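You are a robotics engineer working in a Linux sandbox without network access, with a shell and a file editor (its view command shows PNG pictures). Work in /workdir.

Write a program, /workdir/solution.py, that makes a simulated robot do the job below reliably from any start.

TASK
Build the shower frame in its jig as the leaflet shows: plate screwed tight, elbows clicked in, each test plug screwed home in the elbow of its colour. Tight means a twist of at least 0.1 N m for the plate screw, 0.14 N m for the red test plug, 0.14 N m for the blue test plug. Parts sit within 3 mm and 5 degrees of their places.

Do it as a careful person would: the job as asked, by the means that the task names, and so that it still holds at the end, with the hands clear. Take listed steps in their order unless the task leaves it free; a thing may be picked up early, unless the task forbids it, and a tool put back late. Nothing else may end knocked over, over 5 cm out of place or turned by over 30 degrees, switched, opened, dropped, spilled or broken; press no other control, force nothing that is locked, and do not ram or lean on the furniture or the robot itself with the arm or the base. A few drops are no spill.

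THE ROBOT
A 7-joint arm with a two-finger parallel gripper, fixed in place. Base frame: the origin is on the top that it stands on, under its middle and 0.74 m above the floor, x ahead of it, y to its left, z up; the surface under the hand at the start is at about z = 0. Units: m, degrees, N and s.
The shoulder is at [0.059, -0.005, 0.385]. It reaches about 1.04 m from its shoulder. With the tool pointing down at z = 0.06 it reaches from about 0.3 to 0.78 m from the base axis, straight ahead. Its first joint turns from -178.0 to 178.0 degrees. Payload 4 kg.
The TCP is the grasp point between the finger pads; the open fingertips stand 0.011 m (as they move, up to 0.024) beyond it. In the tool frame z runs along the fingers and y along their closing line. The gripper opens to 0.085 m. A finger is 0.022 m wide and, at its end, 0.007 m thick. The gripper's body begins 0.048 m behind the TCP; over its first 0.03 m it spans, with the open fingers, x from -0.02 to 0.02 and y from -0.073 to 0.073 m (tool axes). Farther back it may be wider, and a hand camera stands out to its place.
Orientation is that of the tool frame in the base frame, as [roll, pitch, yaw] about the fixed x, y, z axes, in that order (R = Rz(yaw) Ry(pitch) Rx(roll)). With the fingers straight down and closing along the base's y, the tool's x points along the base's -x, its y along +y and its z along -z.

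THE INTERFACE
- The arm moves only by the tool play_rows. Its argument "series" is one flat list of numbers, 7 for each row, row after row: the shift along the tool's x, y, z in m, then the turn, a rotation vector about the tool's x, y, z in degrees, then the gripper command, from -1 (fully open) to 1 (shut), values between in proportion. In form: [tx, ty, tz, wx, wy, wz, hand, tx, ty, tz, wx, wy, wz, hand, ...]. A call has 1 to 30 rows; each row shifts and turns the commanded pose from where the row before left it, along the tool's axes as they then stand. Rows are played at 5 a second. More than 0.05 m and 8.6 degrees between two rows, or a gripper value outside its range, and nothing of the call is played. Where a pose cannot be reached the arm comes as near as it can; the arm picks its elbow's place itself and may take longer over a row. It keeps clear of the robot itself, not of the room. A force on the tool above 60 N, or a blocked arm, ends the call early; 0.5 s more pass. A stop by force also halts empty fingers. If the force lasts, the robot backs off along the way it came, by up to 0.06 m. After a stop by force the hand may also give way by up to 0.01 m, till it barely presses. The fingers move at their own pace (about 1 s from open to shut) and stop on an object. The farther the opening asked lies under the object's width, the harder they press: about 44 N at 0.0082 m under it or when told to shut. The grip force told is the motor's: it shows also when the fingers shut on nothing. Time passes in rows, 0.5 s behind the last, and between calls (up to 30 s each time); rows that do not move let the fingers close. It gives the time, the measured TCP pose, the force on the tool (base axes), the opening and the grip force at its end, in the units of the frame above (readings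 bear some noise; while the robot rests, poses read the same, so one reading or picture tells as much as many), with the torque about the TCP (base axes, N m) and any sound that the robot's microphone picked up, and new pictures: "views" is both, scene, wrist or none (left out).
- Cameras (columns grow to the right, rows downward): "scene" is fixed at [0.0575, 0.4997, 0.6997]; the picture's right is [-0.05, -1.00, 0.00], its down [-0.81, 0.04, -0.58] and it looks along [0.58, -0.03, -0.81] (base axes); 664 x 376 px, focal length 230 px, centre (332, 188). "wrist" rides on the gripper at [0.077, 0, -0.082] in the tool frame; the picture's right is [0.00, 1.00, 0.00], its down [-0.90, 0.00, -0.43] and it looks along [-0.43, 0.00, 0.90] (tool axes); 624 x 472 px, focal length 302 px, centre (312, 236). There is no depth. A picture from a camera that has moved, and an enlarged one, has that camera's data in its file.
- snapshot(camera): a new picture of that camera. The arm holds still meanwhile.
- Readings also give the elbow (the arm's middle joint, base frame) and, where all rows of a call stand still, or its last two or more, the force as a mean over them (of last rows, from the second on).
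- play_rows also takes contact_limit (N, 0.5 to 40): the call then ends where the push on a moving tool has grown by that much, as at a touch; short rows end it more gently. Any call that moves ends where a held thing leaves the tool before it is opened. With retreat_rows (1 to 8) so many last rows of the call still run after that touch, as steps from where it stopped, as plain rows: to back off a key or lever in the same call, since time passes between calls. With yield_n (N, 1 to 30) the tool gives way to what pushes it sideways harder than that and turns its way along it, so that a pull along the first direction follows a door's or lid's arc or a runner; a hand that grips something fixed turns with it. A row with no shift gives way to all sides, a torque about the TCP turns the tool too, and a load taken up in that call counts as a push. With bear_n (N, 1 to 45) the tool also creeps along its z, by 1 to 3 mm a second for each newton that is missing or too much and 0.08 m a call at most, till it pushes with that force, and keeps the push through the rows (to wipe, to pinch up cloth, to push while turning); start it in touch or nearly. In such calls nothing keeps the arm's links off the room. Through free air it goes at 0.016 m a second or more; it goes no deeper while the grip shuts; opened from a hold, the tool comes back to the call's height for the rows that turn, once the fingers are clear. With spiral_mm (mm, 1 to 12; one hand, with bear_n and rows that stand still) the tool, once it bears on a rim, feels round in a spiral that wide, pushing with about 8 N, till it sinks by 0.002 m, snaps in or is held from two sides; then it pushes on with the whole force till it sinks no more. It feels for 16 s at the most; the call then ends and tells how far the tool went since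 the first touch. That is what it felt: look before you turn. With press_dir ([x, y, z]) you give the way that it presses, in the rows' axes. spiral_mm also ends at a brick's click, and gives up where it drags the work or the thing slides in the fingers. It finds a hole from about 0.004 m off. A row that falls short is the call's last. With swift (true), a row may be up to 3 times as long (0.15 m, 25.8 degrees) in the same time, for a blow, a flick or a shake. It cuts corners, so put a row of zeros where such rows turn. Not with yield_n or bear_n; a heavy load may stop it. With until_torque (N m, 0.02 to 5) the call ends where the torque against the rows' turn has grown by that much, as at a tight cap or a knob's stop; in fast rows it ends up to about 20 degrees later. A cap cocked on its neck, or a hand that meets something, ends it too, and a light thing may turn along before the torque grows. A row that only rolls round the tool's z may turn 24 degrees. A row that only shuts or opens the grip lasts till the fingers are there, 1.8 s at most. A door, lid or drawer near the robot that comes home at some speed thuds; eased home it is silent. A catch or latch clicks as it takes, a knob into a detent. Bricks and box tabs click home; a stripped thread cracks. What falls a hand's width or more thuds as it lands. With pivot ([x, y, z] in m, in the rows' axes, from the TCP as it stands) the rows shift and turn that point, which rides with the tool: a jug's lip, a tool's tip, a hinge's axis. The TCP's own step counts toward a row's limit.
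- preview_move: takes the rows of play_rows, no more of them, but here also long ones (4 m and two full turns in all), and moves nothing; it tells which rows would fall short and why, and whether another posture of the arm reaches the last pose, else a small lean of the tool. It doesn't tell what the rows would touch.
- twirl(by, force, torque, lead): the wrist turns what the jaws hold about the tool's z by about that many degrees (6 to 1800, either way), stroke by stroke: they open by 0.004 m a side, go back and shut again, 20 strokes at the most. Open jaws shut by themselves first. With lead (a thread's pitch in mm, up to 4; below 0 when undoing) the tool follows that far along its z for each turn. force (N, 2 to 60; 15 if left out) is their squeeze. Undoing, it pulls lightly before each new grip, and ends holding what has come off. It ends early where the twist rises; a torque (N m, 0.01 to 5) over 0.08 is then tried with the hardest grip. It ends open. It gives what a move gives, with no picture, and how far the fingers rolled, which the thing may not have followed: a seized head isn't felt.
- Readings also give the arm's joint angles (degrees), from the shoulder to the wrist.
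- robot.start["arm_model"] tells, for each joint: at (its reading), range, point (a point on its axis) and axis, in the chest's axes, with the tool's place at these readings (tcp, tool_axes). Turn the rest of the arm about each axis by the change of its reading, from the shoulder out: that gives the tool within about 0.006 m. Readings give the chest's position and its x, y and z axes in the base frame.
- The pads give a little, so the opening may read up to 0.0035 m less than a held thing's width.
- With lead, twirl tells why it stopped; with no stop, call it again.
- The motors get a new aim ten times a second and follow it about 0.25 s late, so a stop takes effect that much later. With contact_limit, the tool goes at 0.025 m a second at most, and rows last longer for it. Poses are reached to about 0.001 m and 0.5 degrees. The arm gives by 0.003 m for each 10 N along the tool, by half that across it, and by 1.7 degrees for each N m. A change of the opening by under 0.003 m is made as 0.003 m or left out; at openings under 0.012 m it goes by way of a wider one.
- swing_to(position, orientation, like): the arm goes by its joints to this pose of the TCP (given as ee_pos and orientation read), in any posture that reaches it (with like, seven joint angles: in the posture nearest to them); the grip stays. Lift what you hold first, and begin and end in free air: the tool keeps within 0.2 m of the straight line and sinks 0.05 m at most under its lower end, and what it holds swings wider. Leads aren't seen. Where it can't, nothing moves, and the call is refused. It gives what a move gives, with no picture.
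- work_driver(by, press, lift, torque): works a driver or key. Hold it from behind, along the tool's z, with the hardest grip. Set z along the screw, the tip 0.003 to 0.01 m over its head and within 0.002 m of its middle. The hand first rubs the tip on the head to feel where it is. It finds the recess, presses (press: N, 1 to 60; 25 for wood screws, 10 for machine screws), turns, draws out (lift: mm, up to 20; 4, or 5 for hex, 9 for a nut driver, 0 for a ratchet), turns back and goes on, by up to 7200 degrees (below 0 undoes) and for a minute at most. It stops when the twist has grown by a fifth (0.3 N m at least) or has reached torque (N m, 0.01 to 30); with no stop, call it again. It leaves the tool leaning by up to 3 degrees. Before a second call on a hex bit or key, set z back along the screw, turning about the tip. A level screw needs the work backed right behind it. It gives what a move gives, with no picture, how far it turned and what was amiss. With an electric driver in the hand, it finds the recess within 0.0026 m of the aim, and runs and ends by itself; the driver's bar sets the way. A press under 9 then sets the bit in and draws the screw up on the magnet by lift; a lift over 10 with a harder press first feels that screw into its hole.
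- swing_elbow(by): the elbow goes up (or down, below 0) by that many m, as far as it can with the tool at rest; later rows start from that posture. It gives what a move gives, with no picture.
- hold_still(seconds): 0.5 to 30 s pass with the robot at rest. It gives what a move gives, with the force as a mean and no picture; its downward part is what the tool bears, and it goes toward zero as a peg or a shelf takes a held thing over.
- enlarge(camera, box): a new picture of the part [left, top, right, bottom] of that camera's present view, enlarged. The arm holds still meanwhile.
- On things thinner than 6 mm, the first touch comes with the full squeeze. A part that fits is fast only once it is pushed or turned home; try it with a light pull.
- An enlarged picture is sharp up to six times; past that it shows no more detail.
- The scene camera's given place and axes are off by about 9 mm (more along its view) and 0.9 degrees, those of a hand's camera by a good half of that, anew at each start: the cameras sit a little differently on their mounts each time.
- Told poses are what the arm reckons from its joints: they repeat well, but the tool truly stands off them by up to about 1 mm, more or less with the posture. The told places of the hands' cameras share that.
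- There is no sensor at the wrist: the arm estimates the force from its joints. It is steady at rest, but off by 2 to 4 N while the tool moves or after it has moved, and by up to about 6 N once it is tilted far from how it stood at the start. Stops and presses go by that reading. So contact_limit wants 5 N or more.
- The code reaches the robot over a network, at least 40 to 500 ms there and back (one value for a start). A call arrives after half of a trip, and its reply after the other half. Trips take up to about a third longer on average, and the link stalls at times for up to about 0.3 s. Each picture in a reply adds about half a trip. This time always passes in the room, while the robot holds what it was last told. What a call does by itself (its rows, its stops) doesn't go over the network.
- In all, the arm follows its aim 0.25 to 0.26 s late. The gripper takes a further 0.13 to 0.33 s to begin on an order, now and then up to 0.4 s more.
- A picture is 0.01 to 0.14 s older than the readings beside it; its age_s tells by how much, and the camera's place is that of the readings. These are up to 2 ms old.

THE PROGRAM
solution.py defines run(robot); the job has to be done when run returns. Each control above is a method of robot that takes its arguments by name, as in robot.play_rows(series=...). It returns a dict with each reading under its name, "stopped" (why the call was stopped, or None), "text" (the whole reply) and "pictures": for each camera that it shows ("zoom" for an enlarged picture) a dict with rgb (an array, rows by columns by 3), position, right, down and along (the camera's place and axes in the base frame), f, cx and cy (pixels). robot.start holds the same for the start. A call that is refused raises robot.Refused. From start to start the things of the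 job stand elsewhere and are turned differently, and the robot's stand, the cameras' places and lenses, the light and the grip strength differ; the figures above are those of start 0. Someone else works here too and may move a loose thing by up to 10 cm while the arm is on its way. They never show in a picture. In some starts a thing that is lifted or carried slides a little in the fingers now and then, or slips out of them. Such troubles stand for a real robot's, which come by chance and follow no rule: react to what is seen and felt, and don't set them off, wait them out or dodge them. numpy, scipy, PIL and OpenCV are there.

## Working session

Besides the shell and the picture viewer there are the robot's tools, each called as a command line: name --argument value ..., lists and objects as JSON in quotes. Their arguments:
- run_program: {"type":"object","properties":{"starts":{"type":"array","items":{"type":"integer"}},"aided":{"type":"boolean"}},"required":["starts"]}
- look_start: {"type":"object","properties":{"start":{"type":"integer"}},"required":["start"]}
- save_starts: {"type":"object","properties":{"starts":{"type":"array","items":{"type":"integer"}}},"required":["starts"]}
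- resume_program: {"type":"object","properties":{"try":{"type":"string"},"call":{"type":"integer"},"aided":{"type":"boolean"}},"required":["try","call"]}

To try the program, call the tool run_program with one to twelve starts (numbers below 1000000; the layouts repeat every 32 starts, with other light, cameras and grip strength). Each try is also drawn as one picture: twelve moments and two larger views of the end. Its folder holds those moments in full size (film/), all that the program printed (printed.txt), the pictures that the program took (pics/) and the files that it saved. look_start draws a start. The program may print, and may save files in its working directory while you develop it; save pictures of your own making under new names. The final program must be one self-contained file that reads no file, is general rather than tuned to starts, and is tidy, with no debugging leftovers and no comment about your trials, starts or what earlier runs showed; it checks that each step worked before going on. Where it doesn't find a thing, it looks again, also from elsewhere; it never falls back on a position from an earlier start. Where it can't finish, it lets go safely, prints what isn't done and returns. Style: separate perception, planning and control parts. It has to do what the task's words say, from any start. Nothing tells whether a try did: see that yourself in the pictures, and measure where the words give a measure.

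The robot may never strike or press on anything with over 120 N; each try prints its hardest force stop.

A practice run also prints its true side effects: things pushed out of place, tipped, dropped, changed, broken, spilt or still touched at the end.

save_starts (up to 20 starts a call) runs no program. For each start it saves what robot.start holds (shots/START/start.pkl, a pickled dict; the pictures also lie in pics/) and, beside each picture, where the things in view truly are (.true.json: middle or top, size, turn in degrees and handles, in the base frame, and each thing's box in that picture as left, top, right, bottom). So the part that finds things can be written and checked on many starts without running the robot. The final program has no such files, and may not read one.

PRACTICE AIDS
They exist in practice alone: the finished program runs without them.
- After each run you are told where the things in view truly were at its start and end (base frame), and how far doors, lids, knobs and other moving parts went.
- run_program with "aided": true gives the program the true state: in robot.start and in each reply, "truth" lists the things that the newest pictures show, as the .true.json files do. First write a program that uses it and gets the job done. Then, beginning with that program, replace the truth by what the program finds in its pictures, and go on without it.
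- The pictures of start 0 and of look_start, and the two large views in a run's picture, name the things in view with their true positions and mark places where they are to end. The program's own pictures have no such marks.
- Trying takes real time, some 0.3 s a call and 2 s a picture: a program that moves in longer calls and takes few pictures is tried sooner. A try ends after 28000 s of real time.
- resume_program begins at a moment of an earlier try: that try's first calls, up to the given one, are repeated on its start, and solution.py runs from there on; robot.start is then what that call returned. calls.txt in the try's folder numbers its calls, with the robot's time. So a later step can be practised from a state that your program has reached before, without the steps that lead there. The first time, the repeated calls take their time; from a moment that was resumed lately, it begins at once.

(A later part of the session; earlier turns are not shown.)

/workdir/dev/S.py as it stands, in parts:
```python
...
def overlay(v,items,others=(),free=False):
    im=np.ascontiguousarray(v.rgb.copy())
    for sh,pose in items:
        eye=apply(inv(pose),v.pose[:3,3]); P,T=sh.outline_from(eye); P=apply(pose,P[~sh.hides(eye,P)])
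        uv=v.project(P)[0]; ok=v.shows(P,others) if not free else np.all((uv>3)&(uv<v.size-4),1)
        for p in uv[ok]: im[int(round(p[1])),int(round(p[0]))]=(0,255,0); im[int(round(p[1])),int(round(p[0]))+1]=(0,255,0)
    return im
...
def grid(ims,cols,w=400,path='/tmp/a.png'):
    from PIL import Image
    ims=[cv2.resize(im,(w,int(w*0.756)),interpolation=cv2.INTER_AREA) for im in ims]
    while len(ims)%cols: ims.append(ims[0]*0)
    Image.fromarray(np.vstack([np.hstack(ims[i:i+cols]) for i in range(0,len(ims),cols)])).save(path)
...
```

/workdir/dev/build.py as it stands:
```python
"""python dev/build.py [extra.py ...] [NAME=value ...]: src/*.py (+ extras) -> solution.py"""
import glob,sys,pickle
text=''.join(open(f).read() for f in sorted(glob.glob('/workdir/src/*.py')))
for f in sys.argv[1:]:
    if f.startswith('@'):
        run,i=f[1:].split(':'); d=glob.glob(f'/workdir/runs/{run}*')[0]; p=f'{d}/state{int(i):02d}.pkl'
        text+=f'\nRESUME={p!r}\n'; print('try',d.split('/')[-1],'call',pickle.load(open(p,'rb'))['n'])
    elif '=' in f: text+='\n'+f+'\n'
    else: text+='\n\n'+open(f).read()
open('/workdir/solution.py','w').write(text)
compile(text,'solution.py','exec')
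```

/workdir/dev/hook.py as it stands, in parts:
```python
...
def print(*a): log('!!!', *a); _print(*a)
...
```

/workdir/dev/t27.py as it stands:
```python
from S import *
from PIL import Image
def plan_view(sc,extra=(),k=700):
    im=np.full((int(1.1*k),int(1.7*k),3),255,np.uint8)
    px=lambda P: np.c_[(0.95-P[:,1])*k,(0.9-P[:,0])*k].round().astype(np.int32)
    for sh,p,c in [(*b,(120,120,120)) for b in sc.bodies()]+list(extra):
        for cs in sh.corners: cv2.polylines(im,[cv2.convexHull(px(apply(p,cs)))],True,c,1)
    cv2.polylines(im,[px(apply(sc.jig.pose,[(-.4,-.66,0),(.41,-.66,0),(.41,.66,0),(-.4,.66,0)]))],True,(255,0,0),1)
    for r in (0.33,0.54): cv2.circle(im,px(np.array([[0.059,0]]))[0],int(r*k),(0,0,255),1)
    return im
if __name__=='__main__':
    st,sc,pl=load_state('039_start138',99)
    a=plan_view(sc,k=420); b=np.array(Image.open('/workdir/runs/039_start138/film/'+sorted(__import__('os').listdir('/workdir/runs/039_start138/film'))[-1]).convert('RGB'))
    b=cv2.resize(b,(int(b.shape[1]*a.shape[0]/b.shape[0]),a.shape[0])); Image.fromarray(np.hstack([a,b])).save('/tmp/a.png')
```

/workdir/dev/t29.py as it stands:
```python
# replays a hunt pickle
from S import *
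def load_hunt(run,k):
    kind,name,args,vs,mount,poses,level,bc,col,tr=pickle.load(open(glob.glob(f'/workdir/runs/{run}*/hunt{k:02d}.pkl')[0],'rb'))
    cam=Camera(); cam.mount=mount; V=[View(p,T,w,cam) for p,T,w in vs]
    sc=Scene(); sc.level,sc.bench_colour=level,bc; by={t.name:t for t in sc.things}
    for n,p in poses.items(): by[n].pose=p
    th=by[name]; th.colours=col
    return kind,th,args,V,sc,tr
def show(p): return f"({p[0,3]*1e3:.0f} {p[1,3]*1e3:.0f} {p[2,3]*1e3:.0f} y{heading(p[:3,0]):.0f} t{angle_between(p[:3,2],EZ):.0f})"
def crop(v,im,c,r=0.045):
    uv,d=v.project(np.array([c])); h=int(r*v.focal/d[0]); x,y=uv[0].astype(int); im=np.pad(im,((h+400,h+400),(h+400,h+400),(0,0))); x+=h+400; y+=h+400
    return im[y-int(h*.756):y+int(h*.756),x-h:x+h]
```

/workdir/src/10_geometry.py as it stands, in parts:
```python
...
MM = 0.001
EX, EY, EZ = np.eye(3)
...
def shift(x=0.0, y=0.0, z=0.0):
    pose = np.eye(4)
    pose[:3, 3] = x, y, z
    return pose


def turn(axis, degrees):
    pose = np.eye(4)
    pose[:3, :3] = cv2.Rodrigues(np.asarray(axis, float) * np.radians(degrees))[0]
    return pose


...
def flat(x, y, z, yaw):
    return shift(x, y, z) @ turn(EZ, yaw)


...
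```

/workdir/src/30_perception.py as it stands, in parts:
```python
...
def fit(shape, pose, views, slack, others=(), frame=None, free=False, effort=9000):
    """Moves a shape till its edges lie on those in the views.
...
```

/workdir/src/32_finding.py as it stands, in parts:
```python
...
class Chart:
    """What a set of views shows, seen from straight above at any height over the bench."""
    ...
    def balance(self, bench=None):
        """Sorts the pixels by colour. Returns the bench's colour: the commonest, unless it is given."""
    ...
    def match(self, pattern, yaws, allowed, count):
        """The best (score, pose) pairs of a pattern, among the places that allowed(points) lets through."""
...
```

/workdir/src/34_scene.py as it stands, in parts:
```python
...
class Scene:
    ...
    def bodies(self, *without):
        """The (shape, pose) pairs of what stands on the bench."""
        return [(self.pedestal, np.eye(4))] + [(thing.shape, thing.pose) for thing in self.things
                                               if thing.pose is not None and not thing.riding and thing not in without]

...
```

```bash
cd /workdir/dev; cat t35.py; ls -lt /tmp/nw_* | head -4
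```

```text
from t27 import *
from t29 import show
def load_nw(f):
    run,poses,start,joints,goal,opening,l=pickle.load(open(f,'rb')); st,sc,pl=load_state(run,1); by={t.name:t for t in sc.things}
    for n,p in poses.items(): by[n].pose=p
    return sc,pl,start,joints,goal,(opening,l and Load(by[l[0]],*l[1:]))
if __name__=='__main__':
  ims=[]
  for f in sorted(glob.glob('/tmp/nw_*')):
    sc,pl,a,j,g,state=load_nw(f); R=pl.reach; h=max(pl.cruising_height(p,*state) for p in (a,g)); t0=time.process_time()
    try: pl.route(a,j,g,*state); print(f,'ok',round(time.process_time()-t0)); continue
    except NoWay: pass
    print(f,show(a),show(g),f'h{h:.2f}',j.round(),R.posture(g)[0].round(),f'cl {pl.clearance(a,*state)*1e3:.0f} {pl.clearance(g,*state)*1e3:.0f}')
    print('   climbs',[''.join('ny'[pl.climb(p,h+r,*state) is not None] for r in (0,0.02,0.04,0.07,0.1,0.15,0.22)) for p in (a,g)])
    ex=[(hand_shape(0.05,True),p,c) for p,c in ((a,(0,150,0)),(g,(0,0,255)))]+([(state[1].thing.shape,p@state[1].hold,c) for p,c in ((a,(0,150,0)),(g,(0,0,255)))] if state[1] else [])
    ims.append(plan_view(sc,ex,260))
  if ims: grid(ims,3,440)
-rw-r--r-- 1 agent agent 3059 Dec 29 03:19 /tmp/nw_1_3.pkl
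-rw-r--r-- 1 agent agent 3059 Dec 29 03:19 /tmp/nw_1_1.pkl
```

```bash
cd /workdir/dev; OMP_NUM_THREADS=1 python t35.py
```

```text
/tmp/nw_1_1.pkl (288 -316 55 y-94 t135) (178 463 64 y148 t138) h0.13 [-68.  70.   0.  75. -18.  78. -15.] [ 50.  60.   0. 102. 115. -47. -24.] cl 2 5
   climbs ['yyyyyyy', 'nnnnnnn']
/tmp/nw_1_3.pkl (530 -387 40 y-69 t180) (266 240 140 y180 t180) h0.11 [-39.  65.   0.  69.   0.  47. -30.] [ 49.  31.   0. 130.   0.  19. 131.] cl 0 13
   climbs ['nnnnnnn', 'yyyyyyy']
```

```bash
cd /workdir; rm -f /tmp/nw_*; python dev/build.py dev/hook.py dev/drill.py
```

```text
(no output)
```

run_program --starts '[157,158,159,161,163,164,165,166]' --aided true

```text
start 157: the program ran to its end; ended at 1218 s after 566 calls; force stops 0; side effects: none; picture: runs/048_start157/film.png
truly, at the start (base frame, m): housed stud middle [0.382, 0.621, 0.032], turned -53.0 degrees; housed stud middle [0.346, -0.118, 0.032], turned 8.0 degrees; drilled noggin middle [0.255, 0.437, 0.016], turned 11.0 degrees; clip noggin middle [0.351, 0.333, 0.029], turned -3.0 degrees; mixer plate middle [0.468, 0.171, 0.01], turned -83.0 degrees; plate screw middle [0.509, 0.006, 0.004], turned 101.0 degrees; red elbow tail middle [0.278, -0.257, 0.02], turned -95.0 degrees; red test plug middle [0.43, -0.197, 0.019], turned -55.0 degrees; plate screw middle [0.484, -0.099, 0.004], turned -74.0 degrees; blue elbow tail middle [0.269, -0.195, 0.02], turned -90.0 degrees; blue test plug middle [0.467, -0.258, 0.019], turned 169.0 degrees; leaflet middle [0.634, 0.115, 0.133], turned -90.0 degrees; orange screwdriver middle [0.244, -0.36, 0.015], turned -12.0 degrees
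truly, at the end (base frame, m): housed stud middle [0.296, 0.251, 0.047], turned 180.0 degrees; housed stud middle [0.296, -0.019, 0.047], turned 180.0 degrees; drilled noggin middle [0.357, 0.115, 0.062], turned 90.0 degrees; clip noggin middle [0.237, 0.116, 0.075], turned -90.0 degrees; mixer plate middle [0.357, 0.115, 0.088], turned -90.0 degrees; plate screw middle [0.509, 0.006, 0.004], turned 101.0 degrees; red elbow tail middle [0.277, 0.19, 0.101], turned -90.0 degrees; red test plug middle [0.319, 0.233, 0.083], turned 174.0 degrees; plate screw middle [0.484, -0.099, 0.004], turned -74.0 degrees; blue elbow tail middle [0.276, 0.04, 0.101], turned -91.0 degrees; blue test plug middle [0.467, -0.258, 0.019], turned 169.0 degrees; leaflet middle [0.634, 0.115, 0.133], turned -90.0 degrees
DROP second stud [ 0.35 -0.1   0.15] [-45.   2.  -5.]
right stud in the jig: the second stud has left the fingers
DROP mixer plate [0.35 0.14 0.15] [ 2.  3. -4.]
mixer plate on the drilled noggin: the mixer plate has left the fingers
DROP blue elbow [ 0.29 -0.06  0.16] [-38. -12.  -0.]
blue elbow clicked in: the blue elbow has left the fingers
blue elbow clicked in: the blue elbow has left the fingers
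DROP red test plug [0.36 0.19 0.2 ] [24. -5.  6.]
red test plug in its elbow: the red test plug has left the fingers
red test plug in its elbow: can't find the red test plug
red test plug in its elbow: found no way to take the red test plug
red test plug in its elbow: found no way to take the red test plug
red test plug in its elbow: found no way to take the red test plug
red test plug in its elbow: found no way to take the red test plug
red test plug in its elbow: found no way to take the red test plug
<run_path>.Trouble: GAVE UP red test plug in its elbow

start 158: the program ran to its end; ended at 2435 s after 859 calls; force stops 0; side effects: none; picture: runs/048_start158/film.png
truly, at the start (base frame, m): housed stud middle [0.58, 0.378, 0.032], turned 94.0 degrees; housed stud middle [0.199, -0.228, 0.032], turned -35.0 degrees; drilled noggin middle [0.568, 0.202, 0.016], turned -44.0 degrees; clip noggin middle [0.459, 0.199, 0.029], turned -49.0 degrees; mixer plate middle [0.502, -0.097, 0.01], turned -132.0 degrees; red elbow tail middle [0.01, -0.257, 0.02], turned -136.0 degrees; red test plug middle [0.244, -0.384, 0.019], turned 26.0 degrees; blue elbow tail middle [0.074, -0.227, 0.02], turned -127.0 degrees; blue test plug middle [0.233, -0.478, 0.019], turned 47.0 degrees
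truly, at the end (base frame, m): housed stud middle [0.422, 0.074, 0.047], turned -45.0 degrees; housed stud middle [0.231, -0.117, 0.047], turned -45.0 degrees; drilled noggin middle [0.37, -0.064, 0.062], turned 45.0 degrees; clip noggin middle [0.284, 0.021, 0.075], turned 45.0 degrees; mixer plate middle [0.609, 0.383, 0.104], turned 76.0 degrees; red elbow tail middle [0.01, -0.257, 0.02], turned -136.0 degrees; red test plug middle [0.244, -0.384, 0.019], turned 26.0 degrees; blue elbow tail middle [0.074, -0.227, 0.02], turned -127.0 degrees; blue test plug middle [0.233, -0.478, 0.019], turned 47.0 degrees
DROP second stud [0.47 0.09 0.15] [45. -6.  1.]
left stud in the jig: the second stud has left the fingers
DROP mixer plate [ 0.49 -0.09  0.14] [-10.  13.   8.]
mixer plate on the drilled noggin: the mixer plate has left the fingers
mixer plate on the drilled noggin: can't find the mixer plate
mixer plate on the drilled noggin: the mixer plate has left the fingers
mixer plate on the drilled noggin: the mixer plate has left the fingers
mixer plate on the drilled noggin: found no way to take the mixer plate
mixer plate on the drilled noggin: can't find the mixer plate
mixer plate on the drilled noggin: can't find the mixer plate
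<run_path>.Trouble: GAVE UP mixer plate on the drilled noggin

start 159: the program ran to its end; ended at 1597 s after 640 calls; force stops 0; side effects: none; picture: runs/048_start159/film.png
truly, at the start (base frame, m): housed stud middle [0.306, 0.624, 0.032], turned 21.0 degrees; housed stud middle [0.276, -0.068, 0.032], turned -11.0 degrees; drilled noggin middle [0.348, 0.501, 0.016], turned 1.0 degrees; clip noggin middle [0.347, 0.418, 0.029], turned 1.0 degrees; mixer plate middle [0.488, 0.236, 0.01], turned -90.0 degrees; plate screw middle [0.459, -0.146, 0.004], turned -83.0 degrees; red elbow tail middle [0.34, -0.208, 0.02], turned 85.0 degrees; red test plug middle [0.512, -0.113, 0.019], turned 162.0 degrees; plate screw middle [0.466, -0.039, 0.004], turned 72.0 degrees; blue elbow tail middle [0.269, -0.145, 0.02], turned -90.0 degrees; blue test plug middle [0.588, -0.189, 0.019], turned 51.0 degrees; leaflet middle [0.634, 0.165, 0.133], turned -90.0 degrees
truly, at the end (base frame, m): housed stud middle [0.295, 0.3, 0.047], turned 0.0 degrees; housed stud middle [0.295, 0.03, 0.047], turned 0.0 degrees; drilled noggin middle [0.355, 0.165, 0.062], turned 90.0 degrees; clip noggin middle [0.235, 0.165, 0.075], turned 90.0 degrees; mixer plate middle [0.36, 0.167, 0.088], turned -95.0 degrees; red elbow tail middle [0.34, -0.208, 0.02], turned 85.0 degrees; red test plug middle [0.512, -0.113, 0.019], turned 162.0 degrees; blue elbow tail middle [0.269, -0.145, 0.02], turned -90.0 degrees; blue test plug middle [0.588, -0.189, 0.019], turned 51.0 degrees
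DROP second stud [0.3  0.   0.15] [ 38. -20.  -7.]
right stud in the jig: the second stud has left the fingers
right stud in the jig: can't find the second stud
DROP mixer plate [0.48 0.23 0.14] [10.  5. -2.]
mixer plate on the drilled noggin: the mixer plate has left the fingers
mixer plate on the drilled noggin: can't find the mixer plate
mixer plate on the drilled noggin: can't find the mixer plate
mixer plate on the drilled noggin: can't find the mixer plate
mixer plate on the drilled noggin: the mixer plate doesn't sit in its place
mixer plate on the drilled noggin: can't find the mixer plate
mixer plate on the drilled noggin: can't find the mixer plate
<run_path>.Trouble: GAVE UP mixer plate on the drilled noggin

start 161: the program ran to its end; ended at 1784 s after 773 calls; force stops 0; side effects: none; picture: runs/048_start161/film.png
truly, at the start (base frame, m): housed stud middle [0.343, 0.677, 0.032], turned 63.0 degrees; housed stud middle [0.313, -0.054, 0.032], turned -6.0 degrees; drilled noggin middle [0.352, 0.501, 0.016], turned -4.0 degrees; clip noggin middle [0.323, 0.392, 0.029], turned 4.0 degrees; mixer plate middle [0.479, 0.231, 0.01], turned -80.0 degrees; plate screw middle [0.476, -0.081, 0.004], turned 70.0 degrees; red elbow tail middle [0.168, -0.22, 0.02], turned -93.0 degrees; red test plug middle [0.456, -0.254, 0.019], turned -168.0 degrees; plate screw middle [0.48, -0.157, 0.004], turned 123.0 degrees; blue elbow tail middle [0.275, -0.145, 0.02], turned -102.0 degrees; blue test plug middle [0.599, -0.166, 0.019], turned 107.0 degrees; leaflet middle [0.634, 0.165, 0.133], turned -90.0 degrees
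truly, at the end (base frame, m): housed stud middle [0.296, 0.301, 0.047], turned 180.0 degrees; housed stud middle [0.295, 0.031, 0.047], turned 0.0 degrees; drilled noggin middle [0.355, 0.166, 0.062], turned 90.0 degrees; clip noggin middle [0.236, 0.165, 0.075], turned 90.0 degrees; mixer plate middle [0.356, 0.166, 0.088], turned -90.0 degrees; plate screw middle [0.476, -0.081, 0.004], turned 70.0 degrees; red elbow tail middle [0.274, 0.241, 0.101], turned -90.0 degrees; red test plug middle [0.355, 0.241, 0.134], turned 1.0 degrees; plate screw middle [0.479, -0.158, 0.004], turned 175.0 degrees; blue elbow tail middle [0.275, 0.09, 0.101], turned -90.0 degrees; blue test plug middle [0.527, 0.129, 0.016], turned -11.0 degrees; leaflet middle [0.634, 0.165, 0.133], turned -90.0 degrees
right stud in the jig: the second stud has left the fingers
DROP first stud [0.35 0.51 0.14] [-43.  21.   4.]
left stud in the jig: the first stud has left the fingers
clip noggin on the studs: the clip noggin has left the fingers
clip noggin on the studs: the clip noggin has left the fingers
DROP clip noggin [0.27 0.18 0.18] [17. -0. 11.]
clip noggin on the studs: the clip noggin has left the fingers
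clip noggin on the studs: the clip noggin has left the fingers
DROP red elbow [ 0.31 -0.05  0.17] [-34.  -9.  -0.]
red elbow clicked in: the red elbow has left the fingers
DROP red test plug [ 0.49 -0.01  0.2 ] [20. -1.  2.]
red test plug in its elbow: the red test plug has left the fingers
DROP blue test plug [0.44 0.05 0.2 ] [  6. -20.  -1.]
blue test plug in its elbow: the blue test plug has left the fingers
blue test plug in its elbow: found no way to take the blue test plug
blue test plug in its elbow: found no way to take the blue test plug
blue test plug in its elbow: found no way to take the blue test plug
blue test plug in its elbow: found no way to take the blue test plug
blue test plug in its elbow: found no way to take the blue test plug
blue test plug in its elbow: found no way to take the blue test plug
<run_path>.Trouble: GAVE UP blue test plug in its elbow

start 163: the program ran to its end; ended at 1157 s after 513 calls; force stops 0; side effects: none; picture: runs/048_start163/film.png
truly, at the start (base frame, m): housed stud middle [0.239, 0.642, 0.032], turned -88.0 degrees; housed stud middle [0.314, -0.043, 0.032], turned -1.0 degrees; drilled noggin middle [0.32, 0.485, 0.016], turned 0.0 degrees; clip noggin middle [0.312, 0.409, 0.029], turned -5.0 degrees; mixer plate middle [0.478, 0.207, 0.01], turned -88.0 degrees; plate screw middle [0.48, 0.344, 0.004], turned 76.0 degrees; red elbow tail middle [0.251, -0.21, 0.02], turned -91.0 degrees; red test plug middle [0.569, -0.005, 0.019], turned 119.0 degrees; blue elbow tail middle [0.31, -0.125, 0.02], turned -87.0 degrees; blue test plug middle [0.482, -0.178, 0.019], turned 174.0 degrees; leaflet middle [0.628, 0.255, 0.133], turned -90.0 degrees
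truly, at the end (base frame, m): housed stud middle [0.296, 0.301, 0.047], turned -180.0 degrees; housed stud middle [0.296, 0.031, 0.047], turned 0.0 degrees; drilled noggin middle [0.356, 0.166, 0.062], turned 90.0 degrees; clip noggin middle [0.236, 0.166, 0.075], turned -90.0 degrees; mixer plate middle [0.368, 0.196, 0.088], turned -86.0 degrees; plate screw middle [0.48, 0.344, 0.004], turned 76.0 degrees; red elbow tail middle [0.251, -0.21, 0.02], turned -91.0 degrees; red test plug middle [0.569, -0.005, 0.019], turned 119.0 degrees; blue elbow tail middle [0.31, -0.125, 0.02], turned -87.0 degrees; blue test plug middle [0.482, -0.178, 0.019], turned 174.0 degrees; leaflet middle [0.628, 0.255, 0.133], turned -90.0 degrees
DROP first stud [0.33 0.39 0.14] [-44.  27.   4.]
left stud in the jig: the first stud has left the fingers
DROP mixer plate [0.36 0.19 0.15] [-11.  13.  -1.]
mixer plate on the drilled noggin: the mixer plate has left the fingers
mixer plate on the drilled noggin: can't find the mixer plate
mixer plate on the drilled noggin: can't find the mixer plate
mixer plate on the drilled noggin: can't find the mixer plate
mixer plate on the drilled noggin: can't find the mixer plate
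mixer plate on the drilled noggin: can't find the mixer plate
mixer plate on the drilled noggin: can't find the mixer plate
<run_path>.Trouble: GAVE UP mixer plate on the drilled noggin

start 164: the program ran to its end; ended at 1814 s after 697 calls; force stops 0; side effects: none; picture: runs/048_start164/film.png
truly, at the start (base frame, m): housed stud middle [0.399, 0.658, 0.032], turned -158.0 degrees; housed stud middle [0.351, -0.085, 0.032], turned 1.0 degrees; drilled noggin middle [0.326, 0.534, 0.016], turned -7.0 degrees; clip noggin middle [0.272, 0.404, 0.029], turned -9.0 degrees; mixer plate middle [0.466, 0.215, 0.01], turned -88.0 degrees; plate screw middle [0.513, 0.081, 0.004], turned -117.0 degrees; red elbow tail middle [0.237, -0.203, 0.02], turned -91.0 degrees; red test plug middle [0.47, -0.175, 0.019], turned 33.0 degrees; plate screw middle [0.421, -0.169, 0.004], turned -66.0 degrees; blue elbow tail middle [0.269, -0.145, 0.02], turned -90.0 degrees; blue test plug middle [0.554, -0.167, 0.019], turned -8.0 degrees; leaflet middle [0.634, 0.165, 0.133], turned -90.0 degrees
truly, at the end (base frame, m): housed stud middle [0.296, 0.301, 0.047], turned 180.0 degrees; housed stud middle [0.296, 0.031, 0.047], turned 0.0 degrees; drilled noggin middle [0.357, 0.166, 0.062], turned 90.0 degrees; clip noggin middle [0.236, 0.166, 0.075], turned 90.0 degrees; mixer plate middle [0.356, 0.167, 0.088], turned -90.0 degrees; plate screw middle [0.513, 0.081, 0.004], turned -117.0 degrees; red elbow tail middle [0.275, 0.242, 0.101], turned -90.0 degrees; red test plug middle [0.356, 0.242, 0.134], turned 0.0 degrees; plate screw middle [0.421, -0.169, 0.004], turned -66.0 degrees; blue elbow tail middle [0.276, 0.092, 0.101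], turned -90.0 degrees; blue test plug middle [0.357, 0.092, 0.134], turned -61.0 degrees; leaflet middle [0.634, 0.165, 0.133], turned -90.0 degrees
DROP first stud [ 0.35 -0.05  0.15] [-41.  12.  -5.]
right stud in the jig: the first stud has left the fingers
right stud in the jig: the first stud has left the fingers
clip noggin on the studs: the clip noggin has left the fingers
DROP clip noggin [0.27 0.23 0.19] [1. 8. 3.]
clip noggin on the studs: the clip noggin has left the fingers
DROP red elbow [ 0.26 -0.18  0.19] [39. -2. -7.]
red elbow clicked in: the red elbow has left the fingers
DROP red test plug [0.46 0.09 0.2 ] [ 26. -15.   0.]
red test plug in its elbow: the red test plug has left the fingers
DROP blue test plug [ 0.55 -0.15  0.2 ] [ -9. -16.  -3.]
blue test plug in its elbow: the blue test plug has left the fingers
BUILT

start 165: the program ran to its end; ended at 1151 s after 521 calls; force stops 0; side effects: none; picture: runs/048_start165/film.png
truly, at the start (base frame, m): housed stud middle [0.229, 0.558, 0.032], turned -3.0 degrees; housed stud middle [0.279, -0.061, 0.032], turned 8.0 degrees; drilled noggin middle [0.32, 0.488, 0.016], turned 0.0 degrees; clip noggin middle [0.333, 0.419, 0.029], turned -2.0 degrees; mixer plate middle [0.458, 0.26, 0.01], turned -91.0 degrees; red elbow tail middle [0.24, -0.224, 0.02], turned -93.0 degrees; red test plug middle [0.512, -0.036, 0.019], turned -117.0 degrees; plate screw middle [0.468, 0.108, 0.004], turned 69.0 degrees; blue elbow tail middle [0.238, -0.153, 0.02], turned -97.0 degrees; blue test plug middle [0.46, -0.174, 0.019], turned -132.0 degrees; leaflet middle [0.623, 0.241, 0.133], turned -91.0 degrees
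truly, at the end (base frame, m): housed stud middle [0.296, 0.3, 0.047], turned 0.0 degrees; housed stud middle [0.296, 0.03, 0.047], turned 0.0 degrees; drilled noggin middle [0.356, 0.165, 0.062], turned 90.0 degrees; clip noggin middle [0.236, 0.165, 0.075], turned 90.0 degrees; mixer plate middle [0.361, 0.201, 0.088], turned -83.0 degrees; red elbow tail middle [0.24, -0.224, 0.02], turned -93.0 degrees; red test plug middle [0.512, -0.036, 0.019], turned -117.0 degrees; blue elbow tail middle [0.238, -0.153, 0.02], turned -97.0 degrees; blue test plug middle [0.46, -0.174, 0.019], turned -132.0 degrees
DROP first stud [0.31 0.29 0.15] [-43. -20.  -4.]
left stud in the jig: the first stud has left the fingers
DROP mixer plate [0.39 0.21 0.15] [ 8. -4. -7.]
mixer plate on the drilled noggin: the mixer plate has left the fingers
mixer plate on the drilled noggin: can't find the mixer plate
mixer plate on the drilled noggin: can't find the mixer plate
mixer plate on the drilled noggin: can't find the mixer plate
mixer plate on the drilled noggin: can't find the mixer plate
mixer plate on the drilled noggin: can't find the mixer plate
mixer plate on the drilled noggin: can't find the mixer plate
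<run_path>.Trouble: GAVE UP mixer plate on the drilled noggin

start 166: the program ran to its end; ended at 1446 s after 691 calls; force stops 0; side effects: none; picture: runs/048_start166/film.png
truly, at the start (base frame, m): housed stud middle [0.394, 0.715, 0.032], turned -165.0 degrees; housed stud middle [0.294, 0.045, 0.032], turned 9.0 degrees; drilled noggin middle [0.237, 0.588, 0.016], turned -2.0 degrees; clip noggin middle [0.298, 0.502, 0.029], turned 4.0 degrees; mixer plate middle [0.465, 0.316, 0.01], turned -97.0 degrees; plate screw middle [0.488, 0.067, 0.004], turned -137.0 degrees; red elbow tail middle [0.278, -0.116, 0.02], turned -85.0 degrees; red test plug middle [0.507, -0.017, 0.019], turned 117.0 degrees; plate screw middle [0.436, -0.008, 0.004], turned -107.0 degrees; blue elbow tail middle [0.258, -0.036, 0.02], turned -86.0 degrees; blue test plug middle [0.531, -0.124, 0.019], turned 49.0 degrees; leaflet middle [0.63, 0.309, 0.133], turned -89.0 degrees; orange screwdriver middle [0.383, -0.207, 0.015], turned 14.0 degrees
truly, at the end (base frame, m): housed stud middle [0.296, 0.401, 0.047], turned 180.0 degrees; housed stud middle [0.296, 0.131, 0.047], turned 0.0 degrees; drilled noggin middle [0.357, 0.266, 0.062], turned 90.0 degrees; clip noggin middle [0.236, 0.266, 0.075], turned 90.0 degrees; mixer plate middle [0.35, 0.26, 0.088], turned -93.0 degrees; red elbow tail middle [0.273, 0.339, 0.101], turned -93.0 degrees; red test plug middle [0.356, 0.264, 0.094], turned 165.0 degrees; plate screw middle [0.468, -0.028, 0.004], turned 73.0 degrees; blue elbow tail middle [0.265, 0.189, 0.101], turned -93.0 degrees; leaflet middle [0.63, 0.309, 0.133], turned -89.0 degrees
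DROP second stud [0.33 0.73 0.17] [-35.  -5.   2.]
left stud in the jig: the second stud has left the fingers
drilled noggin on the studs: the drilled noggin has left the fingers
DROP mixer plate [0.44 0.3  0.15] [ 4. 12. -2.]
mixer plate on the drilled noggin: the mixer plate has left the fingers
mixer plate on the drilled noggin: the mixer plate has left the fingers
mixer plate on the drilled noggin: the mixer plate has left the fingers
DROP red elbow [ 0.33 -0.05  0.18] [ 42. -10.   3.]
red elbow clicked in: the red elbow has left the fingers
red elbow clicked in: the red elbow has left the fingers
red elbow clicked in: the red elbow has left the fingers
DROP red test plug [0.37 0.33 0.2 ] [-26.  -5.  -5.]
red test plug in its elbow: the red test plug has left the fingers
red test plug in its elbow: found no way to take the red test plug
red test plug in its elbow: found no way to take the red test plug
red test plug in its elbow: found no way to take the red test plug
red test plug in its elbow: found no way to take the red test plug
red test plug in its elbow: found no way to take the red test plug
red test plug in its elbow: found no way to take the red test plug
<run_path>.Trouble: GAVE UP red test plug in its elbow
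```

```bash
cd /workdir; cat src/33_tumbled.py; cat dev/t29.py; for r in 158 159 163 165; do echo == $r; awk '/DROP mixer/{on=1} on' runs/048_start$r/log.txt | grep '^ hunt\|^  guess\|^  search_any\|^   ->\|^  truth\|^ found\|^!!!' | cut -c1-130 | head -14; done
```

```text
# -----------------------------------------------------------------------------
# Finding a thing that has tumbled: the room that its colours fill in all views
# -----------------------------------------------------------------------------

COLOUR_TABLE = (18, 56, 48)


def colour_cells(rgb):
    """The cell of a coarse table of colours that each pixel falls in."""
    red, green, blue = np.moveaxis(np.log(rgb.astype(np.float32) + 8), -1, 0)
    parts = (green - 2) * 5, (red - green) * 16 + 20, (blue - green) * 16 + 24
    return np.ravel_multi_index([part.astype(int) for part in parts], COLOUR_TABLE, mode="clip")


def palette(cells):
    """How common each cell of the table of colours is among some pixels."""
    counts = np.bincount(cells, minlength=np.prod(COLOUR_TABLE)).reshape(COLOUR_TABLE)
    return ndimage.gaussian_filter(counts / max(len(cells), 1), (1.5, 1, 1)).ravel() + 1e-6


def palette_of(shape, pose, views, others):
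    points, cells = apply(pose, shape.filling), []
    for view in views:
        columns, rows = view.project(points[view.shows(points, others)])[0].round().astype(int).T
        cells.append(colour_cells(view.rgb[rows, columns]))
    return palette(np.concatenate(cells))


def backdrop(view, bodies, level, step):
    """For every step-th pixel, which body it should show (-1: the bench) and how deep that lies."""
    rows, columns = np.mgrid[:view.size[1]:step, :view.size[0]:step]
    rays, eye = view.rays(np.c_[columns.ravel(), rows.ravel()]) @ view.pose[:3, :3].T, view.pose[:3, 3]
    label, depth = np.full(len(rays), -1), (level - eye[2]) / rays[:, 2].clip(max=-1e-3)
    for number, (shape, pose) in enumerate(bodies):
        entry = shape.entry(apply(inv(pose), eye), rays @ pose[:3, :3])
        label[entry < depth] = number
        depth = np.minimum(depth, entry)
    return label.reshape(rows.shape), depth.reshape(rows.shape) * (view.open_pixels()[::step, ::step] > 0)


class Hull:
    """For each cell of the room round a point, how well the views agree that a thing's colours fill it."""

    STEP = 3

    def __init__(self, views, colours, bodies, level, centre, span, cell=4 * MM):
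        self.cell = cell
        self.low = np.r_[np.subtract(centre, span), level - 2 * self.cell]
        self.counts = np.r_[[round(2 * span / self.cell)] * 2, round(0.176 / self.cell)]
        backdrops = [backdrop(view, bodies, level, self.STEP) for view in views]
        seen = np.array([colour_cells(view.rgb[::self.STEP, ::self.STEP]) for view in views])
        labels, depths = (np.array(part) for part in zip(*backdrops))
        votes = np.zeros(seen.shape, np.float32)
        for label in np.unique(labels):
            here = (labels == label) & (depths > 0)
            votes[here] = np.log(colours / palette(seen[here]))[seen[here]].clip(-4, 1.5) / 1.5

        def filling(cells):
            total, count = 0, 0
            for view, vote, depth in zip(views, votes, depths):
                pixels, distance = view.project(cells)
                at = pixels[:, ::-1].T / self.STEP
                free = distance < ndimage.map_coordinates(depth, at, order=0) + cell
                total, count = total + ndimage.map_coordinates(vote, at, order=1) * free, count + free
            fill = np.where(cells[:, 2] < level, -3, total / np.maximum(count, 2) - 0.3 * (count < 2))
            for shape, pose in bodies:
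                local = apply(inv(pose), cells)
                inside = np.all((local > shape.bounds[0]) & (local < shape.bounds[1]), axis=1)
                inside[inside] = shape.distance(local[inside]) < -MM
                fill[inside] = -3
            return fill

        count = np.prod(self.counts)
        self.fill = np.concatenate([filling(self.places(part)) for part in np.array_split(np.arange(count), 20)])

    def places(self, numbers):
        return self.low + (np.transpose(np.unravel_index(numbers, self.counts)) + 0.5) * self.cell

    def likeliest(self, shape, allowed=None):
        """The cells that a shape most likely fills, the best first."""
        volume = np.prod(np.ptp(shape.bounds, axis=0)) / self.cell ** 3
        smooth = ndimage.gaussian_filter(self.fill.reshape(self.counts).clip(-0.3), np.clip(volume ** (1 / 3) / 8, 1, 2))
        if allowed:
            smooth[~allowed(self.places(np.arange(0, smooth.size, self.counts[2]))).reshape(self.counts[:2])] = -3
        return self.places(np.argsort(-smooth.ravel())[:int(volume) + 20])

    def fill_at(self, points):
        index = np.moveaxis(((points - self.low) / self.cell).astype(np.int32), -1, 0)
        return self.fill[np.ravel_multi_index(index, self.counts, mode="clip")].mean(-1)

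    def score(self, points, rotations, middles):
        """How well a cloud of points fits at many poses; what lies lower counts a little more."""
        return self.fill_at(points @ rotations.transpose(0, 2, 1) + middles[:, None]) - 4 * middles[:, 2]

    def poses(self, shape):
        """A likely pose for each side that the shape may lie on, and for each of these the other way round."""
        random, middle = np.random.default_rng(0), shape.filling.mean(0)
        points = shape.filling - middle
        sizes = np.array([np.delete(points, axis, 1).std(0).max() for axis in range(3)])
        likely = self.likeliest(shape)
        filled = likely[np.argsort(-self.fill_at(likely[:, None]))[:len(likely) // 6]]
        length = np.linalg.eigh(np.cov(filled.T))[1][:, 2]
        inclines = Rotation.from_rotvec(random.random((12000, 1)).round() * np.cross(unit(length * (1, 1, 0) + 1e-9), length))
        for up in (EZ, EY, -EY, -EZ) + (EX, -EX) * bool(sizes.max() < 2 * sizes.min()):
            headings = random.uniform(-180, 180, 12000)
            rotations = (inclines * Rotation.from_euler("z", headings[:, None], degrees=True)).as_matrix() @ stood_on(up)[:3, :3]
            middles = random.choice(likely, len(headings)) + random.normal(0, 6 * MM, (len(headings), 3))
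            scores = np.concatenate([self.score(points[:80], rotations[i:i + 1000], middles[i:i + 1000])
                                     for i in range(0, len(headings), 1000)])
            for side in SIDES:
                best = np.argmax(scores - 9 * (side * wrap(headings - headings[scores.argmax()] + 90) < 0))
                rotation, place = rotations[best], middles[best]
                for spread in np.geomspace(8 * MM, 1.5 * MM, 16):
                    steps = random.normal(0, spread, (200, 6)) * (random.random((200, 6)) < 0.5)
                    steps[0] = 0
                    turned = rotation @ Rotation.from_rotvec(0.4 * steps[:, 3:] / sizes).as_matrix()
                    best = self.score(points, turned, place + steps[:, :3]).argmax()
                    rotation, place = turned[best], place + steps[best, :3]
                pose = shift(*(place - rotation @ middle))
                pose[:3, :3] = rotation
                yield pose
# replays a hunt pickle
from S import *
def load_hunt(run,k):
    kind,name,args,vs,mount,poses,level,bc,col,tr=pickle.load(open(glob.glob(f'/workdir/runs/{run}*/hunt{k:02d}.pkl')[0],'rb'))
    cam=Camera(); cam.mount=mount; V=[View(p,T,w,cam) for p,T,w in vs]
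    sc=Scene(); sc.level,sc.bench_colour=level,bc; by={t.name:t for t in sc.things}
    for n,p in poses.items(): by[n].pose=p
    th=by[name]; th.colours=col
    return kind,th,args,V,sc,tr
def show(p): return f"({p[0,3]*1e3:.0f} {p[1,3]*1e3:.0f} {p[2,3]*1e3:.0f} y{heading(p[:3,0]):.0f} t{angle_between(p[:3,2],EZ):.0f})"
def crop(v,im,c,r=0.045):
    uv,d=v.project(np.array([c])); h=int(r*v.focal/d[0]); x,y=uv[0].astype(int); im=np.pad(im,((h+400,h+400),(h+400,h+400),(0,0))); x+=h+400; y+=h+400
    return im[y-int(h*.756):y+int(h*.756),x-h:x+h]
== 158
!!! DROP mixer plate [ 0.49 -0.09  0.14] [-10.  13.   8.]
!!! mixer plate on the drilled noggin: the mixer plate has left the fingers
 hunt mixer plate (494.0 -87.2 0.4 y-138.94 t16.5)
  guess hunt07 [ 0.49 -0.09] 0.25
   -> [ 0.52 -0.08  0.03] cpu 1
  search_anyhow hunt08 [ 0.52 -0.08] 0.18444
   -> True cpu 12
  truth mixer plate [0.501, -0.09, 0.01] -139.0 t0;
 found (501.7 -90.3 13.2 y40.92 t162.1) middle [503.57 -92.56   4.18]
 hunt mixer plate (503.5 -88.5 16.6 y41.06 t162.1)
  guess hunt09 [ 0.51 -0.09] 0.25
   -> [ 0.52 -0.08  0.03] cpu 1
  search_anyhow hunt10 [ 0.52 -0.08] 0.18444
   -> False cpu 10
== 159
!!! DROP mixer plate [0.48 0.23 0.14] [10.  5. -2.]
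!!! mixer plate on the drilled noggin: the mixer plate has left the fingers
 hunt mixer plate (479.5 235.0 0.5 y-88.43 t11.0)
  guess hunt07 [0.48 0.23] 0.25
   -> [0.48 0.26 0.03] cpu 1
  search_anyhow hunt08 [0.48 0.26] 0.18444
   -> True cpu 12
  truth mixer plate [0.476, 0.236, 0.01] -88.0 t0;
 found (476.4 236.3 20.8 y91.91 t178.5) middle [476.67 236.38  11.27]
 hunt mixer plate (469.0 485.2 104.9 y49.81 t62.7)
  guess hunt09 [0.47 0.49] 0.25
   -> [0.41 0.35 0.07] cpu 1
  search_anyhow hunt10 [0.41 0.35] 0.18444
   -> False cpu 9
== 163
!!! DROP mixer plate [0.36 0.19 0.15] [-11.  13.  -1.]
!!! mixer plate on the drilled noggin: the mixer plate has left the fingers
 hunt mixer plate (366.5 193.5 -0.4 y-86.87 t17.6)
  guess hunt03 [0.36 0.19] 0.25
   -> [0.38 0.13 0.08] cpu 1
  search_anyhow hunt04 [0.38 0.13] 0.18444
   -> False cpu 8
  guess hunt05 [0.3  0.16] 0.7
   -> [0.38 0.15 0.09] cpu 3
  search_anyhow hunt06 [0.38 0.15] 0.18444
   -> False cpu 6
  truth mixer plate [0.368, 0.196, 0.088] -86.0 t0;
!!! mixer plate on the drilled noggin: can't find the mixer plate
 hunt mixer plate (366.5 193.5 -0.4 y-86.87 t17.6)
== 165
!!! DROP mixer plate [0.39 0.21 0.15] [ 8. -4. -7.]
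!!! mixer plate on the drilled noggin: the mixer plate has left the fingers
 hunt mixer plate (360.4 200.8 1.8 y-82.59 t9.4)
  guess hunt05 [0.36 0.2 ] 0.25
   -> [0.42 0.17 0.07] cpu 1
  search_anyhow hunt06 [0.42 0.17] 0.18444
   -> False cpu 7
  guess hunt07 [0.29 0.16] 0.7
   -> [0.03 0.34 0.07] cpu 3
  search_anyhow hunt08 [0.03 0.34] 0.18444
   -> False cpu 5
  truth mixer plate [0.361, 0.201, 0.088] -83.0 t0;
!!! mixer plate on the drilled noggin: can't find the mixer plate
 hunt mixer plate (360.4 200.8 1.8 y-82.59 t9.4)
```

```bash
cd /workdir/dev; cat ../src/22_patterns.py | sed -n 1,200p | grep -n -A22 'def plate_pattern\|^class Pattern'; grep -n -A50 '^class Chart' ../src/32_finding.py; grep -n -B2 -A16 '^class Fit' ../src/30_perception.py; cat > t41.py <<'E'
from t29 import *
ims=[]
for run,k in (('048_start158',7),('048_start158',8),('048_start159',7),('048_start159',8),('048_start163',3),('048_start163',4),('048_start165',5),('048_start165',6)):
    kind,th,args,V,sc,tr=load_hunt(run,k); T=[t for t in tr if t['name']=='mixer plate'][0]; c=np.array(T['centre'])
    p=flat(c[0],c[1],sc.level+(0.078 if c[2]>0.05 else 0),T['yaw']); oth=sc.bodies(th)
    f=fit(th.shape,p,V,(3*MM,3*MM,MM,0,0,2),oth); g=fit(th.shape,p@shift(z=19*MM)@turn(EY,180),V,(3*MM,3*MM,MM,0,0,2),oth)
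    ch=Chart(V,p[2,3],c[:2]-0.25,c[:2]+0.25); ch.balance(sc.bench_colour); m=ch.match(th.pattern,th.yaws,lambda s:np.ones(len(s),bool),3)
    print(run,k,f'true s{f.support:.2f} m{f.merit:.2f} n{f.count}',show(f.pose),f'flipped s{g.support:.2f} m{g.merit:.2f}',[(round(s,2),show(q)) for s,q in m])
    if k%2==0 or run[-1] in '89' and 0: ims+=[crop(v,overlay(v,[(th.shape,f.pose)],oth) if i else v.rgb,c,0.13) for i,v in enumerate(V[:3])]
grid(ims,3,420)
E
OMP_NUM_THREADS=1 python t41.py
```

```text
24:def plate_pattern():
25-    return [halo("blue", 6, 1, 75, 20.4), halo("red", 6, 1, -75, 20.4), halo("blue", 6, -1, 75, 10),
26-            halo("red", 6, -1, -75, 10), halo("blue", 6, -0.5, 75, 29), halo("red", 6, -0.5, -75, 29)]
27-
28-
29-def elbow_pattern(colour):
30-    return [patch(colour, 18, 0.35, (153, 177), (-9, 9)), patch(colour, 18, 0.35, (53, 82), (-4, 4)),
31-            patch("brass", 18, 0.4, (-11, 11), (-11, 11)), patch(colour, 18, -0.2, (185, 192), (-8, 8), (2, 3))]
32-
33-
34-def plug_pattern(colour):
35-    return [patch(colour, 18, 1, (-10, 10), (-10, 10), (4, 4)), halo(colour, 18, -1.5, 0, 27)]
36-
37-
38-def leaflet_pattern():
39-    pattern = [patch("paper", 6, 0.5, (4, 8), (-204, 204), (2, 15)),
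40-               patch("paper", 6, -0.5, (-12, -6), (-204, 204), (2, 15))]
41-    for s in SIDES:
42-        pattern += [patch("paper", 18, 0.25, (6, 20), (s * 200, s * 205), (3, 2)),
43-                    patch("paper", 18, -0.25, (6, 20), (s * 215, s * 222), (3, 2))]
44-    return pattern
45-
46-
29:class Chart:
30-    """What a set of views shows, seen from straight above at any height over the bench."""
31-
32-    CELL = 3 * MM
33-
34-    def __init__(self, views, level, low, high):
35-        self.views, self.level, self.low = views, level, np.array(low)
36-        axes = [np.arange(a, b, self.CELL) for a, b in zip(low, high)]
37-        self.cells = np.stack(np.meshgrid(*axes, indexing="ij"), axis=-1)
38-        self.masks = [view.open_pixels() for view in views]
39-        self.classes, self.layers = [], {}
40-
41-    def balance(self, bench=None):
42-        """Sorts the pixels by colour. Returns the bench's colour: the commonest, unless it is given."""
43-        if bench is None:
44-            rgb = np.vstack([self.drawn(view, view.rgb, 0)[self.drawn(view, mask, 0) > 127][::23]
45-                             for view, mask in zip(self.views, self.masks)]).astype(float)
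46-            warmth = np.log((rgb[:, 0] + 8) / (rgb[:, 2] + 8))
47-            bench = np.median(rgb[warmth < np.percentile(warmth, 45)], axis=0)
48-        self.classes = [colour_classes(view.rgb, bench) for view in self.views]
49-        return bench
50-
51-    def drawn(self, view, picture, height):
52-        """A picture of a view as it falls on the chart's cells at a height."""
53-        cells = np.array([(0, self.CELL, self.low[0]), (self.CELL, 0, self.low[1]), (0, 0, self.level + height), (0, 0, 1)])
54-        lens = np.array([(view.focal, 0, view.centre[0]), (0, view.focal, view.centre[1]), (0, 0, 1)])
55-        return cv2.warpPerspective(picture, lens @ inv(view.pose)[:3] @ cells, self.cells.shape[1::-1],
56-                                   flags=cv2.INTER_LINEAR | cv2.WARP_INVERSE_MAP)
57-
58-    def layer(self, colour, height):
59-        """How much each cell shows a colour at a height. Wood has to show from the bench up to there."""
60-        if (colour, height) not in self.layers:
61-            self.layers[colour, height] = 1
62-            for z in (0, height, height) if colour == "wood" else (height,):
63-                total, count = np.zeros((2, *self.cells.shape[:2]), np.float32)
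64-                for view, classes, mask in zip(self.views, self.classes, self.masks):
65-                    total += self.drawn(view, classes[colour] & mask, z)
66-                    count += self.drawn(view, mask, z)
67-                self.layers[colour, height] *= total / np.maximum(count, 255)
68-        return self.layers[colour, height]
69-
70-    def match(self, pattern, yaws, allowed, count):
71-        """The best (score, pose) pairs of a pattern, among the places that allowed(points) lets through."""
72-        mask = allowed(self.cells.reshape(-1, 2)).reshape(self.cells.shape[:2])
73-        layers = [self.layer(colour, height) * mask for colour, height, _, _ in pattern]
74-        spots = np.argwhere(layers[0] > 0.25)
75-        spots = spots[::len(spots) // 9000 + 1]
76-        anchor, found = pattern[0][3][0], []
77-        for yaw in yaws if len(spots) else ():
78-            rotation, scores = turn(EZ, yaw)[:2, :2], 0
79-            for layer, (_, _, weight, points) in zip(layers, pattern):
152-
153-
154:class Fit(collections.namedtuple("Fit", "pose support count")):
155-    @property
156-    def merit(self):
157-        """The support, made less if only a few edge points were in sight."""
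158-        return self.support * min(1, self.count / 170)
159-
160-
161-def gather_edges(shape, pose, views, frame, reach, others, free):
162-    """For each edge point in sight: its motion per change of the frame, nearby edges, and a pixel's size."""
163-    rows = []
164-    for view in views:
165-        eye = apply(inv(pose), view.pose[:3, 3])
166-        points, tangents = shape.outline_from(eye)
167-        seen = ~shape.hides(eye, points)
168-        points, tangents = apply(pose, points[seen]), tangents[seen] @ pose[:3, :3].T
169-        seen = np.ones(len(points), bool) if free else view.shows(points, [*others, *view.carried(shape)])
170-        sight = unit(points - view.pose[:3, 3])
048_start158 7 true s0.62 m0.62 n3760 (501 -90 -2 y-139 t0) flipped s0.64 m0.64 [(0.83, '(502 -90 0 y-138 t0)'), (0.47, '(453 -213 0 y96 t0)'), (0.46, '(520 -136 0 y-178 t0)')]
048_start158 8 true s0.60 m0.60 n4657 (501 -90 -2 y-139 t0) flipped s0.58 m0.58 [(1.16, '(502 -90 0 y-138 t0)'), (0.67, '(378 -106 0 y-26 t0)'), (0.67, '(520 -142 0 y178 t0)')]
048_start159 7 true s0.61 m0.61 n3599 (477 236 -0 y-88 t0) flipped s0.61 m0.61 [(1.15, '(478 234 1 y-88 t0)'), (0.75, '(406 146 1 y12 t0)'), (0.75, '(406 177 1 y-12 t0)')]
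048_start159 8 true s0.59 m0.59 n4616 (476 236 -0 y-88 t0) flipped s0.57 m0.57 [(1.28, '(478 234 1 y-88 t0)'), (0.87, '(542 119 1 y146 t0)'), (0.87, '(406 177 1 y-12 t0)')]
048_start163 3 true s0.69 m0.69 n3476 (368 196 76 y-86 t0) flipped s0.62 m0.62 [(1.39, '(369 197 78 y-86 t0)'), (0.88, '(431 74 78 y140 t0)'), (0.87, '(308 159 78 y-30 t0)')]
048_start163 4 true s0.66 m0.66 n4760 (368 196 77 y-86 t0) flipped s0.64 m0.64 [(1.38, '(369 194 78 y-86 t0)'), (0.87, '(437 79 78 y146 t0)'), (0.84, '(433 167 78 y-142 t0)')]
048_start165 5 true s0.63 m0.63 n3490 (361 200 78 y-83 t0) flipped s0.63 m0.63 [(0.97, '(362 201 80 y-82 t0)'), (0.61, '(433 169 80 y-146 t0)'), (0.61, '(297 111 80 y12 t0)')]
048_start165 6 true s0.54 m0.54 n4671 (361 201 79 y-83 t0) flipped s0.57 m0.57 [(1.16, '(362 201 80 y-82 t0)'), (0.63, '(433 169 80 y-146 t0)'), (0.63, '(297 111 80 y12 t0)')]
```

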